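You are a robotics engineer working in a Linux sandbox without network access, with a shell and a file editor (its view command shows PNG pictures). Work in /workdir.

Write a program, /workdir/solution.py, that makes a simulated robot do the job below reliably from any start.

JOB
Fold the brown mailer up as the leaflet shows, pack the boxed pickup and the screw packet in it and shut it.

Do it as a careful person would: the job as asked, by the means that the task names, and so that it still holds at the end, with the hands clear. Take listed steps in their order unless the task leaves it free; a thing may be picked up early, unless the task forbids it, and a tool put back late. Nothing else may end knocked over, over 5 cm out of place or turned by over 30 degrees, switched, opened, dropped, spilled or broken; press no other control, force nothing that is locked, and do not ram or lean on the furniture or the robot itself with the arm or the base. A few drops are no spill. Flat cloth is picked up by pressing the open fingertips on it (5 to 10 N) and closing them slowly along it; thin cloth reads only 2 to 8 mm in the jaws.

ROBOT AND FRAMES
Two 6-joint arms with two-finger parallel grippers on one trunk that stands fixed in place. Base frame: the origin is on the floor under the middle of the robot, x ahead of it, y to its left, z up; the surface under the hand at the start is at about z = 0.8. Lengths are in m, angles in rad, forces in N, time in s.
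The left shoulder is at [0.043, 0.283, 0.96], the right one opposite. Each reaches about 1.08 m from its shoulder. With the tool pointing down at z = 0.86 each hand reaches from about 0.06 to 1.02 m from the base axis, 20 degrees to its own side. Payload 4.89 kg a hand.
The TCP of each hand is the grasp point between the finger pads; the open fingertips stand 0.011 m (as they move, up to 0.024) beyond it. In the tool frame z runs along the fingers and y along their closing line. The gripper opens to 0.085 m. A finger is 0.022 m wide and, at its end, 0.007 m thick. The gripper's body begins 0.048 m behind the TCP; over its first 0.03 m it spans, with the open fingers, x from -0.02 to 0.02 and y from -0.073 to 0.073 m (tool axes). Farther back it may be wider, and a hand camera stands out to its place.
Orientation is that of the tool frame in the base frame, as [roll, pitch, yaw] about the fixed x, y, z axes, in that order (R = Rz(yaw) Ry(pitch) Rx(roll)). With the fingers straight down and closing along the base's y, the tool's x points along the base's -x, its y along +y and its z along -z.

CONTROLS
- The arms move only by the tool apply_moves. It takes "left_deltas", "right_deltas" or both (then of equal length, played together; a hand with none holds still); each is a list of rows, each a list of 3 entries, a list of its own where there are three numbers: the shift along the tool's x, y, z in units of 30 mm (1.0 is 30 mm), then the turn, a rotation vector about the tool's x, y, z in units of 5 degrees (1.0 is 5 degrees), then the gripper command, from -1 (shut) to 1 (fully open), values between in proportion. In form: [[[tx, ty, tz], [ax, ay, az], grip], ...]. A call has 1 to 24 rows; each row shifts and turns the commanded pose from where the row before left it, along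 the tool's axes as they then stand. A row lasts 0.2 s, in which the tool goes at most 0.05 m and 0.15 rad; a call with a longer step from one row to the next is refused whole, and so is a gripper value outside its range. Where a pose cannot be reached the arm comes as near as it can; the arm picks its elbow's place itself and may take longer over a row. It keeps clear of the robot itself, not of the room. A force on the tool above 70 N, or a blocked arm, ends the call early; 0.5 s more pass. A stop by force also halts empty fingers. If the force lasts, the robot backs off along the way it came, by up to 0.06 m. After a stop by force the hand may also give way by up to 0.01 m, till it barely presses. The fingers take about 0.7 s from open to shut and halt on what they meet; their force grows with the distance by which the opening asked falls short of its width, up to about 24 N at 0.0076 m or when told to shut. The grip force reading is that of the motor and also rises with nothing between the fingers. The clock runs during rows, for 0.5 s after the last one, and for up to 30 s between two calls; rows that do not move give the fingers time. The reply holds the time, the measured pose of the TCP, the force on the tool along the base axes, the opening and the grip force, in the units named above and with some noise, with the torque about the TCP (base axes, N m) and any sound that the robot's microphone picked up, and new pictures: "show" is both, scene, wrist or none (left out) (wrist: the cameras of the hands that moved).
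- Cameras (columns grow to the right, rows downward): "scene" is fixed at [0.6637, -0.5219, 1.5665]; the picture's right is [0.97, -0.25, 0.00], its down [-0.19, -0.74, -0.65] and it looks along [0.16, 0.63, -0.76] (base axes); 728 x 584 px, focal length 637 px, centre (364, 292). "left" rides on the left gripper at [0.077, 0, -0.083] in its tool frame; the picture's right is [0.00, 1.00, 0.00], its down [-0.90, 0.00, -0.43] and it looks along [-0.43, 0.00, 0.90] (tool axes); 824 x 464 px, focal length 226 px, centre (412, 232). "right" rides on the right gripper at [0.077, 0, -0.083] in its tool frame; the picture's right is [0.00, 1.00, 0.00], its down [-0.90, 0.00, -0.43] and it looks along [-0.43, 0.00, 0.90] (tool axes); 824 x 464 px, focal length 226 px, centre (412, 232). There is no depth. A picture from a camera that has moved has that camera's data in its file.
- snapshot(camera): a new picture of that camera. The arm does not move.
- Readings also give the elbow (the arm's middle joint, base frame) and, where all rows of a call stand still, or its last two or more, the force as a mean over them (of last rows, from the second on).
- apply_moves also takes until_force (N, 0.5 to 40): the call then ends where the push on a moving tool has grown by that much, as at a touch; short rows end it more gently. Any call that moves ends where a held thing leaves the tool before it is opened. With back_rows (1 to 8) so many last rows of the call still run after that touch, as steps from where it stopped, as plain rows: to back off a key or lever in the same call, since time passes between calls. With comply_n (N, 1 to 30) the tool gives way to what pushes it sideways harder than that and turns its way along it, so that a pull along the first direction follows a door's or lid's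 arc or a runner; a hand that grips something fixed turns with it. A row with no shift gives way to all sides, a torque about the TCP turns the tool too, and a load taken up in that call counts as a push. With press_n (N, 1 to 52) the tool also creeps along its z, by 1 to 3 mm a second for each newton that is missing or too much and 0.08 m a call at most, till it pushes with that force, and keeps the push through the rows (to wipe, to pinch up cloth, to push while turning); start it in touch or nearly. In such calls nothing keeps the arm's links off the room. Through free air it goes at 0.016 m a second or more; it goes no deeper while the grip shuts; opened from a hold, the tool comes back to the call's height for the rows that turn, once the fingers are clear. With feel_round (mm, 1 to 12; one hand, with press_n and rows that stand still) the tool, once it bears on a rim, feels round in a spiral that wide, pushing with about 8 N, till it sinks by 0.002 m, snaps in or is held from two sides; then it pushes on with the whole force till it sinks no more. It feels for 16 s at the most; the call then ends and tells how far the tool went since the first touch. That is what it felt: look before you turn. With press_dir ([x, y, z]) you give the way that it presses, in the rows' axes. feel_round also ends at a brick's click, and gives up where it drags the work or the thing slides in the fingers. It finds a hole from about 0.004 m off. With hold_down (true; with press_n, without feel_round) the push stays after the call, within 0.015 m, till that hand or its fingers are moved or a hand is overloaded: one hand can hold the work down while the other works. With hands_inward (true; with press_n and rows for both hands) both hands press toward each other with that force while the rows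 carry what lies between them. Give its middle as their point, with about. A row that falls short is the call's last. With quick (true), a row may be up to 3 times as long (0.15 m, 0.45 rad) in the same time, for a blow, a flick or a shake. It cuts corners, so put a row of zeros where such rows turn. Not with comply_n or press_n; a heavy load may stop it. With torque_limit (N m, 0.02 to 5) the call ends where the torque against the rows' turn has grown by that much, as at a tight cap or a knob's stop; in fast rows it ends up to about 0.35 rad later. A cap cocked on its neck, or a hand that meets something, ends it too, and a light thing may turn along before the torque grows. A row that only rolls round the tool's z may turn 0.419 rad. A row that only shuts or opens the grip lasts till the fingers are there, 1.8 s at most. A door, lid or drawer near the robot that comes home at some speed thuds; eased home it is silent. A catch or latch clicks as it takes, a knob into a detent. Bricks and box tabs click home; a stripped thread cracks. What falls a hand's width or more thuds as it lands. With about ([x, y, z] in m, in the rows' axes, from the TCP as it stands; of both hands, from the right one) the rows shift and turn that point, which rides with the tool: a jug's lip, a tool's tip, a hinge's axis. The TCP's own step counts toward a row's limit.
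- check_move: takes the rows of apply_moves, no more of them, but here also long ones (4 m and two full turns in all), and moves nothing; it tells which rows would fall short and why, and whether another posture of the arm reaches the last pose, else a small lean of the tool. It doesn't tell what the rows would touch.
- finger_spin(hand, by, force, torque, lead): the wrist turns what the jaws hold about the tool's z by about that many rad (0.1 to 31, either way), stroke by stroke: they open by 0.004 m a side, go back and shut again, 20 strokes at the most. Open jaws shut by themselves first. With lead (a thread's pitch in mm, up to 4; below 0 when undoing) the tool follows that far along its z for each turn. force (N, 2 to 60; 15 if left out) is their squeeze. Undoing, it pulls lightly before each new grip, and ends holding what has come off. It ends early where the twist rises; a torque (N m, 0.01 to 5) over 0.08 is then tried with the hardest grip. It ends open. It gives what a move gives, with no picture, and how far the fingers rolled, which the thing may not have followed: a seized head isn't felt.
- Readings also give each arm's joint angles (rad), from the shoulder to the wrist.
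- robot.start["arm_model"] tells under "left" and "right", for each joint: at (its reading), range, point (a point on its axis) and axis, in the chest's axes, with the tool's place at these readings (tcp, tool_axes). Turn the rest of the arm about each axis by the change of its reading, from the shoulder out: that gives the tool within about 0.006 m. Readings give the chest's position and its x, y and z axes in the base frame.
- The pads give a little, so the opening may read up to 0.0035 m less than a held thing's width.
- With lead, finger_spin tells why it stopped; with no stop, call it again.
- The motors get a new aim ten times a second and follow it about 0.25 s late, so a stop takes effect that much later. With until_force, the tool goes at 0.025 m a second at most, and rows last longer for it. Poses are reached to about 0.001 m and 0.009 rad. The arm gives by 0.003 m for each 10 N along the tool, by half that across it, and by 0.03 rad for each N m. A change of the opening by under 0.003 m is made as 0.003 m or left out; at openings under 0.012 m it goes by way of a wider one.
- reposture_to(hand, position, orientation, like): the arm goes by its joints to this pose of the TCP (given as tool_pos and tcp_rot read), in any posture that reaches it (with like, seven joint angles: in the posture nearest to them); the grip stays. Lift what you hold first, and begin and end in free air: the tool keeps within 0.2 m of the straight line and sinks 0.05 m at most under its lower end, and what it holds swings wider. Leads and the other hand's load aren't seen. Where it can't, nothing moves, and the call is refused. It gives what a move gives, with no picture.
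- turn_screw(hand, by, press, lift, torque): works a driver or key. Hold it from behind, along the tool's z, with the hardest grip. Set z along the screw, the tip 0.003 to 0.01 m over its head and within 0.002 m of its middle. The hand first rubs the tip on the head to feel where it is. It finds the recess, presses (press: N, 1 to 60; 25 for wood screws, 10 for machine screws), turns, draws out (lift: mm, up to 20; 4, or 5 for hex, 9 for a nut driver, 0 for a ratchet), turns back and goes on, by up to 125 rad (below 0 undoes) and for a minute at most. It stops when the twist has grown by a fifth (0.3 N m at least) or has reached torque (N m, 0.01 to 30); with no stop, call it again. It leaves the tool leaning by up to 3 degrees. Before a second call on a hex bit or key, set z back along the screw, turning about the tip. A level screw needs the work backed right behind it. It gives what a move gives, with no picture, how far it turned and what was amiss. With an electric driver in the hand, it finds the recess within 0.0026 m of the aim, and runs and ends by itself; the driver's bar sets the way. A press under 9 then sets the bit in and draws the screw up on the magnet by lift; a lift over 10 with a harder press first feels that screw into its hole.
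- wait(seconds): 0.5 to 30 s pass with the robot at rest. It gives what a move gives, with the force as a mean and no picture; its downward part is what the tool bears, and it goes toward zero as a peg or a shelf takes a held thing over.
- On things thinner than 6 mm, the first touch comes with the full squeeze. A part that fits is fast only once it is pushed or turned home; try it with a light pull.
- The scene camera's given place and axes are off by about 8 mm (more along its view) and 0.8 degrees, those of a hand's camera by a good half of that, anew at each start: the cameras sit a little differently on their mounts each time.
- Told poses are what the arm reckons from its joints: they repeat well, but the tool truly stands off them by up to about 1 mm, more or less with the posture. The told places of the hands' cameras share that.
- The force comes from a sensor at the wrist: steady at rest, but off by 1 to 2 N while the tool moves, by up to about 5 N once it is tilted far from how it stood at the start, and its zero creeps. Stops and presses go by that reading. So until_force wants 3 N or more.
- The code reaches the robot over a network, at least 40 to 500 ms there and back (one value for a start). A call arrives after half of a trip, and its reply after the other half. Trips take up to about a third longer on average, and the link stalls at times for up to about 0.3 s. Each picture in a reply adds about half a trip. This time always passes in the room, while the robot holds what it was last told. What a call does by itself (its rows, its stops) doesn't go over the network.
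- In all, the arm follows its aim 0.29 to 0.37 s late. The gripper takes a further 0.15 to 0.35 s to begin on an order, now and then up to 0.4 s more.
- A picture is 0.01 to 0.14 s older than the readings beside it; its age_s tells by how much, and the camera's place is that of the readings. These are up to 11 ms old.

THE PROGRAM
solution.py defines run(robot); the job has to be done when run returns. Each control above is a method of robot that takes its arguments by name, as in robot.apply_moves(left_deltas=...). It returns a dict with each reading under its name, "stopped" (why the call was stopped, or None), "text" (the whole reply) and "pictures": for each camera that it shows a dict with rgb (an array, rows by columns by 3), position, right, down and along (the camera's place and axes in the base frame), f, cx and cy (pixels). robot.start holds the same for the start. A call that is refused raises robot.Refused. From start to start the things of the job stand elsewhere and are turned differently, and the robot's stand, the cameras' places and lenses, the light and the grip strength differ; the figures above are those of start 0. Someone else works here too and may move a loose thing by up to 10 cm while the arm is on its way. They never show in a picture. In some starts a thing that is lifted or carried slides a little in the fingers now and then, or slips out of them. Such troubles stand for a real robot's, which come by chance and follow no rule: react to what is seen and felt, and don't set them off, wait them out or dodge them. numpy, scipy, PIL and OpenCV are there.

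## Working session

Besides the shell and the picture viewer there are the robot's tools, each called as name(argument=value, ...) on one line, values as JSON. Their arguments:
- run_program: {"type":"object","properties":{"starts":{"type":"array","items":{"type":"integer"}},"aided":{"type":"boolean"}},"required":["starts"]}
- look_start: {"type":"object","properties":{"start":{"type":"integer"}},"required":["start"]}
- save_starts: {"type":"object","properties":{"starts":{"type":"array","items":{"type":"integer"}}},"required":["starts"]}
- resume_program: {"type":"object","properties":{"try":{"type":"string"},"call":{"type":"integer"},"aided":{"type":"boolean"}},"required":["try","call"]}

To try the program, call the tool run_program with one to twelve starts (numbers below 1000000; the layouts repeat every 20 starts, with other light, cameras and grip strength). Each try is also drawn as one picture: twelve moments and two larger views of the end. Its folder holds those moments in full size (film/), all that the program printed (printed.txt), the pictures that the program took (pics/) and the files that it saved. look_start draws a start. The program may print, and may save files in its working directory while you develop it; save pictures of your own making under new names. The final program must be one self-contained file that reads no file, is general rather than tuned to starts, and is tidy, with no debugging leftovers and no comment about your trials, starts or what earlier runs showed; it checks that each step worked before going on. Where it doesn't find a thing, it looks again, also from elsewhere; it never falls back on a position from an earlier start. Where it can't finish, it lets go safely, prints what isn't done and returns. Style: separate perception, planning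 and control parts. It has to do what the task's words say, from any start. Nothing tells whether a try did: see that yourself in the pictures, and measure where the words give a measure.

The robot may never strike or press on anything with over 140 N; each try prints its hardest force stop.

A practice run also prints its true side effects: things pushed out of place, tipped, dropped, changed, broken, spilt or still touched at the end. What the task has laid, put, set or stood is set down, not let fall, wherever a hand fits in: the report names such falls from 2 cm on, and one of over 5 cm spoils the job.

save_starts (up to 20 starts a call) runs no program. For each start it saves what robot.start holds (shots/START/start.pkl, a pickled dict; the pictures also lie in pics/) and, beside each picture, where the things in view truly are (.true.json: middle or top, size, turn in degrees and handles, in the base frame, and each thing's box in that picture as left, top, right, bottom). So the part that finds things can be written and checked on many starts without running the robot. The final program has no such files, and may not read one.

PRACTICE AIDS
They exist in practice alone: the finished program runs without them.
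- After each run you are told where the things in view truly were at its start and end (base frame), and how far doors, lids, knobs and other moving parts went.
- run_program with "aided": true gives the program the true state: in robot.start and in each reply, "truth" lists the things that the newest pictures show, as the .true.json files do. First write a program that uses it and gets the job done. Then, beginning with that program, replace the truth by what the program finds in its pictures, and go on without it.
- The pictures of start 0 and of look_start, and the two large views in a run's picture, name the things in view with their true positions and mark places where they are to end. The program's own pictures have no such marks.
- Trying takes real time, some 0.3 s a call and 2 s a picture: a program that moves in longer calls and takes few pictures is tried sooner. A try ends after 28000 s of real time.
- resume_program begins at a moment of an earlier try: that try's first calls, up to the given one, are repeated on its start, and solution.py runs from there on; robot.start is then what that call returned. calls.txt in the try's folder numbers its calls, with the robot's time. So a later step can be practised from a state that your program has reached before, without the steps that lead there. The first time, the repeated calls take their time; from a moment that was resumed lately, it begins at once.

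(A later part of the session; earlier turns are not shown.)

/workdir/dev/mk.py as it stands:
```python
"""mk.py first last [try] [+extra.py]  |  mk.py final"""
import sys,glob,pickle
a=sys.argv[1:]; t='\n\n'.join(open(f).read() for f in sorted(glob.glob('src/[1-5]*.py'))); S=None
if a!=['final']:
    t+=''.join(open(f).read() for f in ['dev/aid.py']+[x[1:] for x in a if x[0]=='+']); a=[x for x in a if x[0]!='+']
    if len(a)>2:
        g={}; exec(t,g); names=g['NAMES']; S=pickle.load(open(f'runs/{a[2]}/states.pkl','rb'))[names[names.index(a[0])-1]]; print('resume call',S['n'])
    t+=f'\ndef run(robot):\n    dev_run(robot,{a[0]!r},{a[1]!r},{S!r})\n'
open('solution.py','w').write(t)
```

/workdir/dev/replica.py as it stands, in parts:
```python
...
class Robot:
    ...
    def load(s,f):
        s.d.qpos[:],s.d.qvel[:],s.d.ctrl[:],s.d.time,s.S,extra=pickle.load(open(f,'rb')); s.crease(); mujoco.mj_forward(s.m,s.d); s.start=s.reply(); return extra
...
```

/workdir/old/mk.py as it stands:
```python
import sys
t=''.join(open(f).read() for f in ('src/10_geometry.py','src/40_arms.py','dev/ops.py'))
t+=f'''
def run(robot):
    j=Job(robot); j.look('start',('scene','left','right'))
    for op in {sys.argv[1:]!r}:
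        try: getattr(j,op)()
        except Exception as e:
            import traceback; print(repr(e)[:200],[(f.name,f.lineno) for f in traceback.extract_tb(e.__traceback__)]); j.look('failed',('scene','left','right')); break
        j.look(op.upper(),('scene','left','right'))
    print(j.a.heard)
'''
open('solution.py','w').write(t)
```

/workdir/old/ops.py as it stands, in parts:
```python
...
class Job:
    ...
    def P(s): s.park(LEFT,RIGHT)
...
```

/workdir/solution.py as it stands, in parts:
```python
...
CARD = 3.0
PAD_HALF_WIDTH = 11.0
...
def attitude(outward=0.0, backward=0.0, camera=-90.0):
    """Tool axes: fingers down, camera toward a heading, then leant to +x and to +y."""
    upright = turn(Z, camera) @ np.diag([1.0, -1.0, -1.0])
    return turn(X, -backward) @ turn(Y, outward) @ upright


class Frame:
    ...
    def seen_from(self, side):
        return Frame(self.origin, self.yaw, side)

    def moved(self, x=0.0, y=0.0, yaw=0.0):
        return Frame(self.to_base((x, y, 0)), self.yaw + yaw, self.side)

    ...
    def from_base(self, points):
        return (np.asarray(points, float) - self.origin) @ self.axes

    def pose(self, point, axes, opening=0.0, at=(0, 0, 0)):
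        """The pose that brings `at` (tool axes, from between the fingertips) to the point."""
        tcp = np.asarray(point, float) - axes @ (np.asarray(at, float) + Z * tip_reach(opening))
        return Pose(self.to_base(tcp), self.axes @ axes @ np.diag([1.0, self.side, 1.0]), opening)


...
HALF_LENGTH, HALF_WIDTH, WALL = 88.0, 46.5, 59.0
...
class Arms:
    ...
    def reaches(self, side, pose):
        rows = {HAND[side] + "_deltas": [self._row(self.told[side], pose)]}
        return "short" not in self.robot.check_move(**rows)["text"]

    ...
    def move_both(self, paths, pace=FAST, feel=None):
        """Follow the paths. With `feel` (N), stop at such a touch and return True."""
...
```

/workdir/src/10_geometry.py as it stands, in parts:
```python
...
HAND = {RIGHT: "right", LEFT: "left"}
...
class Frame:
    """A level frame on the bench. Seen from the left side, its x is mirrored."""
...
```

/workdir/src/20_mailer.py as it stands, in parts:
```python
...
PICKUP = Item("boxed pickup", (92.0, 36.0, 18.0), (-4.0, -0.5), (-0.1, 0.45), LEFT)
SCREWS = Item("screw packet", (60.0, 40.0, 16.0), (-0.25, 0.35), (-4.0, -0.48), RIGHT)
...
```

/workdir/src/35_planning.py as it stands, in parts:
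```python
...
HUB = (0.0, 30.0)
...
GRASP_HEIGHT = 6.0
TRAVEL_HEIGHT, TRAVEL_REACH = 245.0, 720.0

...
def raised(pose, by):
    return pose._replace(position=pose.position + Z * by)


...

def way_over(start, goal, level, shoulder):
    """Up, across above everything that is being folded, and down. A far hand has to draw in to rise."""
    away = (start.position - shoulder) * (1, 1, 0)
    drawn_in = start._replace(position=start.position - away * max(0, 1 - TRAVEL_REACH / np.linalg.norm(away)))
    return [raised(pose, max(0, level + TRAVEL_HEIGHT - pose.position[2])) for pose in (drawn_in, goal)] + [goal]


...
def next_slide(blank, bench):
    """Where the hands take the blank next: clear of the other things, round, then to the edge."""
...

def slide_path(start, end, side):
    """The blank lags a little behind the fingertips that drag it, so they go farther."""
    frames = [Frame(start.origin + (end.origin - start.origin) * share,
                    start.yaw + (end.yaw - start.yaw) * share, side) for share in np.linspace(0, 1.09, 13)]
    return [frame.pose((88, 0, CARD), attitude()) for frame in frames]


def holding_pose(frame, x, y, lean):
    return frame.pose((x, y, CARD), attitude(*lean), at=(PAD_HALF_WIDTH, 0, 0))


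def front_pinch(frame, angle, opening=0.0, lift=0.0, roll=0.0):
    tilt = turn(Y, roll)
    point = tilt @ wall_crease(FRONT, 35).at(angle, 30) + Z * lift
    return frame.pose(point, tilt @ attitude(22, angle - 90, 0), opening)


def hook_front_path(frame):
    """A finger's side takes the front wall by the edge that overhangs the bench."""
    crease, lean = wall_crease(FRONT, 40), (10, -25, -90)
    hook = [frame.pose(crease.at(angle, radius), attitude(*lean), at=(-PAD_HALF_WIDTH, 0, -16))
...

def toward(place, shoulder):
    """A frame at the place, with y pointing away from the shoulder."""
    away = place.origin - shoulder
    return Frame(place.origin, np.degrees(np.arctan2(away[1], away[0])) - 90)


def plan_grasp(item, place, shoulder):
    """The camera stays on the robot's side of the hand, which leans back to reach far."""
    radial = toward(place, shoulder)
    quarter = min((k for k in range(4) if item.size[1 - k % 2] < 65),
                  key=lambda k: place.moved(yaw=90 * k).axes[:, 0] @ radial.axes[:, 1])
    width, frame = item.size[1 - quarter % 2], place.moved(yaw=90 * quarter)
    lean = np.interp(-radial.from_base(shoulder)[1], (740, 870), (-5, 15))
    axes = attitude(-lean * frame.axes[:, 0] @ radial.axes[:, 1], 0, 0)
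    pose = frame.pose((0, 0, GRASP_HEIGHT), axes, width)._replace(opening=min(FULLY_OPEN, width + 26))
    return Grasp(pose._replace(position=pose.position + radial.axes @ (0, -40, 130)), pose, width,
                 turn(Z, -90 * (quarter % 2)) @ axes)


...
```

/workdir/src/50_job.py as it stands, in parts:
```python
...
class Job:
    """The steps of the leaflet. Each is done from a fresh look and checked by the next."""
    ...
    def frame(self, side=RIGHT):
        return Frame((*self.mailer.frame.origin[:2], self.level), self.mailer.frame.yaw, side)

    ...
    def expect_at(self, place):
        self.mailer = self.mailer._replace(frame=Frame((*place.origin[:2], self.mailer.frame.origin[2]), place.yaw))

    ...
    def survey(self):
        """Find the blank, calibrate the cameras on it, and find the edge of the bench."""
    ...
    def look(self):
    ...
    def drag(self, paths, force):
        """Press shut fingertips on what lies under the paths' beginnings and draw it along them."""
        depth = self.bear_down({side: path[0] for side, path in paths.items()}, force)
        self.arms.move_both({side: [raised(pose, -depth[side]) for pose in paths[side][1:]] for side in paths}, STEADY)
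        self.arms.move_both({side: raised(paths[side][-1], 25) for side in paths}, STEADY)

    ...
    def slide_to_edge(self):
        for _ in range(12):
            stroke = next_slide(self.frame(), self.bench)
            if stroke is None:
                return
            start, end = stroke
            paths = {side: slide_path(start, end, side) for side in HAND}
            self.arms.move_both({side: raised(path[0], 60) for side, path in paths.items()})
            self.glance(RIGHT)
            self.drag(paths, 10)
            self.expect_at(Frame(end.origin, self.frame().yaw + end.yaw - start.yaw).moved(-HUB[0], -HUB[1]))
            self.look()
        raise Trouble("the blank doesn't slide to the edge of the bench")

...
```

resume_program(try="066_start45019", call=1)

```text
start 45019: the program ran to its end; ended at 136 s after 242 calls; force stops 0; side effects: none; picture: runs/068_start45019/film.png
truly, at the start (base frame, m): brown mailer middle [0.713, -0.105, 0.801], turned 33.0 degrees; boxed pickup middle [0.949, 0.162, 0.809], turned -63.0 degrees; brown mailer inside top [0.711, -0.102, 0.803], turned 33.0 degrees; screw packet middle [0.838, -0.27, 0.808], turned -100.0 degrees; brown mailer left inner wall middle [0.56, -0.205, 0.801], turned to -0.0 degrees (shut 90.0, open 0.0); brown mailer left wall top middle [0.587, -0.188, 0.801], turned to -0.0 degrees (shut 90.0, open 0.0); felt polishing block middle [0.631, -0.497, 0.818], turned -102.0 degrees; brown mailer left front ear middle [0.666, -0.225, 0.801], turned to -0.0 degrees (shut 90.0, open 0.0); brown mailer left outer wall middle [0.614, -0.17, 0.801], turned to -0.0 degrees (shut 90.0, open 0.0); brown mailer left back ear middle [0.584, -0.101, 0.801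], turned to 0.0 degrees (shut 90.0, open 0.0); brown mailer front wall middle [0.754, -0.169, 0.801], turned to -0.0 degrees (shut 90.0, open 0.0); brown mailer left lid wing middle [0.549, -0.034, 0.801], turned to 0.0 degrees (shut 90.0, open 0.0); cloths drawer middle [0.536, -0.22, 0.671], slid to 0.0 (shut 0.0, open 0.336); brown mailer back wall middle [0.671, -0.042, 0.801], turned to -0.0 degrees (shut 90.0, open 0.0); open wax tin middle [0.787, -0.531, 0.81], turned -102.0 degrees
truly, at the end (base frame, m): brown mailer middle [0.713, -0.105, 0.801], turned 33.0 degrees; boxed pickup middle [0.949, 0.162, 0.809], turned -63.0 degrees; brown mailer inside top [0.711, -0.102, 0.803], turned 33.0 degrees; screw packet middle [0.838, -0.27, 0.808], turned -100.0 degrees; brown mailer left inner wall middle [0.56, -0.205, 0.801], turned to -0.0 degrees (shut 90.0, open 0.0); brown mailer left wall top middle [0.587, -0.188, 0.801], turned to -0.0 degrees (shut 90.0, open 0.0); brown mailer left outer wall middle [0.614, -0.17, 0.801], turned to -0.0 degrees (shut 90.0, open 0.0); brown mailer left back ear middle [0.584, -0.101, 0.801], turned to 0.0 degrees (shut 90.0, open 0.0); brown mailer left front ear middle [0.666, -0.225, 0.801], turned to -0.0 degrees (shut 90.0, open 0.0); brown mailer left lid wing middle [0.549, -0.034, 0.801], turned to 0.0 degrees (shut 90.0, open 0.0); brown mailer right lid wing middle [0.713, 0.074, 0.801], turned to 0.0 degrees (shut 90.0, open 0.0); brown mailer tuck flap middle [0.592, 0.08, 0.801], turned to -0.0 degrees (shut 90.0, open 0.0); brown mailer back wall middle [0.671, -0.042, 0.801], turned to -0.0 degrees (shut 90.0, open 0.0); brown mailer front wall middle [0.754, -0.169, 0.801], turned to -0.0 degrees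 (shut 90.0, open 0.0); brown mailer lid middle [0.63, 0.021, 0.801], turned to -0.0 degrees (shut 90.0, open 0.0); brown mailer right back ear middle [0.76, 0.014, 0.801], turned to 0.0 degrees (shut 90.0, open 0.0)
truly, parts that move: brown mailer left inner wall turns from 90 (shut) to 0 (open) degrees: -0 at the start, -0 to -0 on the way, -0 at the end; brown mailer left wall top turns from 90 (shut) to 0 (open) degrees: -0 at the start, -0 to -0 on the way, -0 at the end; brown mailer left front ear turns from 90 (shut) to 0 (open) degrees: -0 at the start, -0 to -0 on the way, -0 at the end; brown mailer left outer wall turns from 90 (shut) to 0 (open) degrees: -0 at the start, -0 to -0 on the way, -0 at the end; brown mailer left back ear turns from 90 (shut) to 0 (open) degrees: 0 at the start, 0 to 0 on the way, 0 at the end; brown mailer front wall turns from 90 (shut) to 0 (open) degrees: -0 at the start, -0 to -0 on the way, -0 at the end; brown mailer left lid wing turns from 90 (shut) to 0 (open) degrees: 0 at the start, 0 to 0 on the way, 0 at the end; cloths drawer slides from 0 (shut) to 336 (open) mm: 0 at the start, 0 to 0 on the way, 0 at the end
{1: array([  60., -420.,    0.]), -1: array([ 60., 420.,   0.])}
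right 900 [888, 888, 888, 975, 975, 975, 888, 888, 888, 975, 975, 975]
right 1045 [838, 838, 838, 925, 925, 925, 838, 838, 838, 938, 938, 938]
left 900 [875, 875, 875, 975, 975, 975, 875, 875, 875, 975, 975, 975]
left 1045 [838, 838, 838, 925, 925, 925, 838, 838, 838, 925, 925, 925]
```

```bash
cd /workdir && sed -i 's/TRAVEL_REACH = 245.0, 720.0/TRAVEL_REACH = 245.0, 800.0/' src/35_planning.py && python3 dev/mk.py final
ls shots/0 shots/0/pics; cat > dev/t_far.py <<'E'
exec(open('/workdir/dev/pt.py').read())
SH={s:np.array([60.,-420*s,0]) for s in HAND}
for n in range(20):
    T={}
    for f in glob.glob(f'shots/{n}/**/*.true.json',recursive=True):
        J=json.load(open(f)); T.update({t['name']:t for t in (J if isinstance(J,list) else J.get('things',J.get('truth')))})
    F=lambda k:Frame([*np.array(T[k]['centre'][:2])*1000,800],T[k]['yaw'])
    try:
        m=F('brown mailer'); bench=Frame((330,0,800),-90)
        a,b=next_slide(m,bench); d=[np.linalg.norm((slide_path(a,b,s,*([SH[s]] if slide_path.__code__.co_argcount>3 else []))[0].position-SH[s])[:2]) for s in HAND]
        print(n,'slide %.0f %.0f'%tuple(d),*['%s %.0f'%(i.name[:5],np.linalg.norm((F(i.name).origin-SH[i.hand])[:2])) for i in (PICKUP,SCREWS) if i.name in T],end=' | ')
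    except KeyError as e: print(n,'?',e,end=' | ')
E
python3 dev/t_far.py
```

```text
shots/0:
pics
start.pkl

shots/0/pics:
000_left.json
000_left.png
000_left.true.json
000_right.json
000_right.png
000_right.true.json
000_scene.json
000_scene.png
000_scene.true.json
0 slide 762 762 boxed 772 screw 898 | 1 slide 630 609 boxed 726 screw 702 | 2 slide 719 662 boxed 696 screw 854 | 3 slide 756 668 boxed 873 screw 753 | 4 slide 583 701 boxed 705 screw 770 | 5 slide 716 806 boxed 908 screw 853 | 6 slide 671 782 boxed 747 screw 705 | 7 slide 659 561 boxed 780 screw 759 | 8 slide 611 772 boxed 811 screw 739 | 9 slide 869 762 boxed 873 screw 913 | 10 slide 693 706 boxed 850 screw 892 | 11 slide 700 759 boxed 835 screw 720 | 12 slide 821 708 boxed 816 screw 961 | 13 slide 648 733 boxed 890 screw 704 | 14 slide 774 768 boxed 821 screw 929 | 15 slide 704 555 boxed 637 screw 853 | 16 slide 578 743 boxed 797 screw 760 | 17 slide 710 855 boxed 943 screw 755 | 18 slide 764 709 boxed 724 screw 925 | 19 slide 684 759 boxed 926 screw 792 | 
```

```bash
cd /workdir && python3 - <<'E'
p='src/35_planning.py'; t=open(p).read()
a=t.index('def slide_path'); b=t.index('def front_pinch')
t=t[:a]+'''def holding_pose(frame, x, y, lean):
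    return frame.pose((x, y, CARD), attitude(*lean), at=(PAD_HALF_WIDTH, 0, 0))


def slide_path(start, end, side, shoulder):
    """The blank lags a little behind the fingertips that drag it, so they go farther. A far hand leans back."""
    frames = [Frame(start.origin + (end.origin - start.origin) * share,
                    start.yaw + (end.yaw - start.yaw) * share, side) for share in np.linspace(0, 1.09, 13)]
    lean = np.interp(stretch(frames[0].moved(HALF_LENGTH), shoulder), (870, 1000), (0, 33))
    return [holding_pose(frame, HALF_LENGTH, -PAD_HALF_WIDTH, (0, -lean)) for frame in frames]


'''+t[b:]
a=t.index('def toward('); b=t.index('def plan_grasp')
toward=t[a:b]; t=t[:a]+t[b:]
t=t.replace('def way_over(',toward+'''def stretch(place, shoulder):
    return np.linalg.norm((place.origin - shoulder)[:2])


def way_over(''')
t=t.replace('-radial.from_base(shoulder)[1]','stretch(place, shoulder)')
open(p,'w').write(t)
p='src/50_job.py'; t=open(p).read()
t=t.replace('slide_path(start, end, side) for','slide_path(start, end, side, self.shoulders[side]) for')
open(p,'w').write(t)
E
python3 dev/mk.py final && python3 - <<'E'
import numpy as np
A={};B={}; exec(open('old/final_v3.py').read(),A); exec(open('solution.py').read(),B)
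for s in (1,-1):
    p=A['slide_path'](A['Frame']((700,50,800),-120),A['Frame']((520,0,800),-60),s); q=B['slide_path'](B['Frame']((700,50,800),-120),B['Frame']((520,0,800),-60),s,np.array([60,-420*s,0]))
    print(max(np.abs(a.position-b.position).max()+np.abs(a.axes-b.axes).max() for a,b in zip(p,q)))
E
cat >> solution.py <<'E'

def run(robot):
    np.set_printoptions(precision=0,suppress=True)
    j=Job(robot); a=j.arms; j.survey()
    for x,y,yaw in ((850,150,-90),(900,150,-90),(900,-220,-90),(880,220,-55),(880,-220,-125),(930,0,-90),(900,200,-125)):
        f=Frame((x,y,800),yaw); print((x,y,yaw),[(round(stretch(f.seen_from(s).moved(88),j.shoulders[s])),a.reaches(s,raised(slide_path(f,f,s,j.shoulders[s])[0],60))) for s in HAND])
    for k,far in enumerate((300,420)):
        s0,e=next_slide(j.frame(),j.bench); P={s:slide_path(s0,e,s,j.shoulders[s]-far*X) for s in HAND}
        a.move_both({s:raised(p[0],60) for s,p in P.items()}); j.drag(P,10)
        j.expect_at(Frame(e.origin,j.frame().yaw+e.yaw-s0.yaw).moved(-HUB[0],-HUB[1])); h=j.frame(); j.look()
        print('lean',[round(np.degrees(np.arccos(-p[0].axes[2,2]))) for p in P.values()],'hoped',h.origin,round(h.yaw),'got',j.frame().origin,round(j.frame().yaw))
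E
```

```text
0.0
0.0
```

resume_program(try="064_start4309", call=1)

```text
start 4309: the program ran to its end; ended at 89 s after 60 calls; force stops 0; side effects: none; picture: runs/069_start4309/film.png
truly, at the start (base frame, m): brown mailer middle [0.816, 0.153, 0.801], turned 137.0 degrees; boxed pickup middle [0.93, 0.35, 0.809], turned -107.0 degrees; brown mailer inside top [0.813, 0.15, 0.803], turned 137.0 degrees; screw packet middle [0.912, -0.091, 0.808], turned -66.0 degrees; brown mailer right inner wall middle [0.683, 0.279, 0.801], turned to -0.0 degrees (shut 90.0, open 0.0); brown mailer right wall top middle [0.706, 0.257, 0.801], turned to -0.0 degrees (shut 90.0, open 0.0); brown mailer right outer wall middle [0.73, 0.234, 0.801], turned to -0.0 degrees (shut 90.0, open 0.0); brown mailer right front ear middle [0.791, 0.279, 0.801], turned to -0.0 degrees (shut 90.0, open 0.0); brown mailer right back ear middle [0.688, 0.171, 0.801], turned to 0.0 degrees (shut 90.0, open 0.0); brown mailer tuck flap middle [0.664, -0.007, 0.801], turned to -0.0 degrees (shut 90.0, open 0.0); brown mailer right lid wing middle [0.641, 0.112, 0.801], turned to 0.0 degrees (shut 90.0, open 0.0); brown mailer lid middle [0.712, 0.044, 0.801], turned to -0.0 degrees (shut 90.0, open 0.0); brown mailer front wall middle [0.868, 0.208, 0.801], turned to -0.0 degrees (shut 90.0, open 0.0); strings drawer middle [0.584, 0.483, 0.671], slid to 0.0 (shut 0.0, open 0.336); brown mailer back wall middle [0.763, 0.098, 0.801], turned to -0.0 degrees (shut 90.0, open 0.0); brown mailer left lid wing middle [0.784, -0.023, 0.801], turned to 0.0 degrees (shut 90.0, open 0.0)
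truly, at the end (base frame, m): brown mailer middle [0.62, 0.032, 0.802], turned -176.0 degrees; boxed pickup middle [0.93, 0.35, 0.809], turned -107.0 degrees; brown mailer inside top [0.62, 0.028, 0.803], turned -176.0 degrees; screw packet middle [0.912, -0.091, 0.808], turned -66.0 degrees; brown mailer tuck flap middle [0.636, -0.189, 0.802], turned to 0.0 degrees (shut 90.0, open 0.0); brown mailer lid middle [0.631, -0.118, 0.802], turned to 0.0 degrees (shut 90.0, open 0.0); brown mailer front wall middle [0.615, 0.107, 0.802], turned to 0.1 degrees (shut 90.0, open 0.0); brown mailer left front ear middle [0.72, 0.113, 0.802], turned to 0.1 degrees (shut 90.0, open 0.0); brown mailer right lid wing middle [0.533, -0.125, 0.802], turned to 0.1 degrees (shut 90.0, open 0.0); brown mailer left lid wing middle [0.729, -0.111, 0.802], turned to 0.1 degrees (shut 90.0, open 0.0); brown mailer right front ear middle [0.51, 0.099, 0.802], turned to 0.0 degrees (shut 90.0, open 0.0); brown mailer back wall middle [0.626, -0.044, 0.802], turned to -0.0 degrees (shut 90.0, open 0.0); felt polishing block middle [0.789, -0.336, 0.818], turned -86.0 degrees; brown mailer right back ear middle [0.521, -0.05, 0.802], turned to 0.1 degrees (shut 90.0, open 0.0); brown mailer left outer wall middle [0.738, 0.04, 0.802], turned to 0.1 degrees (shut 90.0, open 0.0); brown mailer left back ear middle [0.73, -0.035, 0.802], turned to 0.1 degrees (shut 90.0, open 0.0)
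truly, parts that move: brown mailer right inner wall turns from 90 (shut) to 0 (open) degrees: -0 at the start, -0 to -0 on the way, -0 at the end; brown mailer right wall top turns from 90 (shut) to 0 (open) degrees: -0 at the start, -0 to -0 on the way, -0 at the end; brown mailer right outer wall turns from 90 (shut) to 0 (open) degrees: -0 at the start, -0 to -0 on the way, 0 at the end; brown mailer right front ear turns from 90 (shut) to 0 (open) degrees: -0 at the start, -0 to -0 on the way, 0 at the end; brown mailer right back ear turns from 90 (shut) to 0 (open) degrees: 0 at the start, 0 to 0.1 on the way, 0.1 at the end; brown mailer tuck flap turns from 90 (shut) to 0 (open) degrees: -0 at the start, -0 to -0 on the way, 0 at the end; brown mailer right lid wing turns from 90 (shut) to 0 (open) degrees: 0 at the start, 0 to 0.1 on the way, 0.1 at the end; brown mailer lid turns from 90 (shut) to 0 (open) degrees: -0 at the start, -0 to -0 on the way, 0 at the end
(850, 150, -90) [(925, True), (811, True)]
(900, 150, -90) [(968, True), (859, True)]
(900, -220, -90) [(847, True), (1005, False)]
(880, 220, -55) [(1039, True), (780, True)]
(880, -220, -125) [(780, True), (1039, False)]
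(930, 0, -90) [(931, True), (931, True)]
(900, 200, -125) [(961, False), (903, True)]
lean [33, 33] hoped [634.  22. 800.] 136 got [635.  21. 800.] 136
lean [30, 33] hoped [601.  27. 800.] 206 got [620.  31. 800.] 184
```

```bash
cd /workdir && python3 dev/mk.py final && cp solution.py old/final_v4.py && awk 'length>120' solution.py | wc -l && (python3 -m pyflakes solution.py 2>/dev/null || true) && diff old/final_v3.py solution.py | grep '^>' | cut -c1-130; grep -n "open(\|pickle\|truth" solution.py
```

```text
0
> TRAVEL_HEIGHT, TRAVEL_REACH = 245.0, 800.0
> def toward(place, shoulder):
>     """A frame at the place, with y pointing away from the shoulder."""
>     away = place.origin - shoulder
>     return Frame(place.origin, np.degrees(np.arctan2(away[1], away[0])) - 90)
> 
> 
> def stretch(place, shoulder):
>     return np.linalg.norm((place.origin - shoulder)[:2])
> 
> 
> def way_over(start, goal, level, shoulder):
>     """Up, across above everything that is being folded, and down. A far hand has to draw in to rise."""
>     away = (start.position - shoulder) * (1, 1, 0)
>     drawn_in = start._replace(position=start.position - away * max(0, 1 - TRAVEL_REACH / np.linalg.norm(away)))
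>     return [raised(pose, max(0, level + TRAVEL_HEIGHT - pose.position[2])) for pose in (drawn_in, goal)] + [goal]
> 
> 
> def slide_path(start, end, side, shoulder):
>     """The blank lags a little behind the fingertips that drag it, so they go farther. A far hand leans back."""
>     frames = [Frame(start.origin + (end.origin - start.origin) * share,
>                     start.yaw + (end.yaw - start.yaw) * share, side) for share in np.linspace(0, 1.09, 13)]
>     lean = np.interp(stretch(frames[0].moved(HALF_LENGTH), shoulder), (870, 1000), (0, 33))
>     return [holding_pose(frame, HALF_LENGTH, -PAD_HALF_WIDTH, (0, -lean)) for frame in frames]
> 
> 
>     lean = np.interp(stretch(place, shoulder), (740, 870), (-5, 15))
>     axes = attitude(0, -np.interp(stretch(place, shoulder), (890, 1020), (15, 45)))
>         self.shoulders = {side: 1000 * np.array(robot.start["arm_model"][name]["point"][0], float)
>         self.arms.move_both({side: way_over(self.arms.told[side], goal, self.level, self.shoulders[side])
>             paths = {side: slide_path(start, end, side, self.shoulders[side]) for side in HAND}
```

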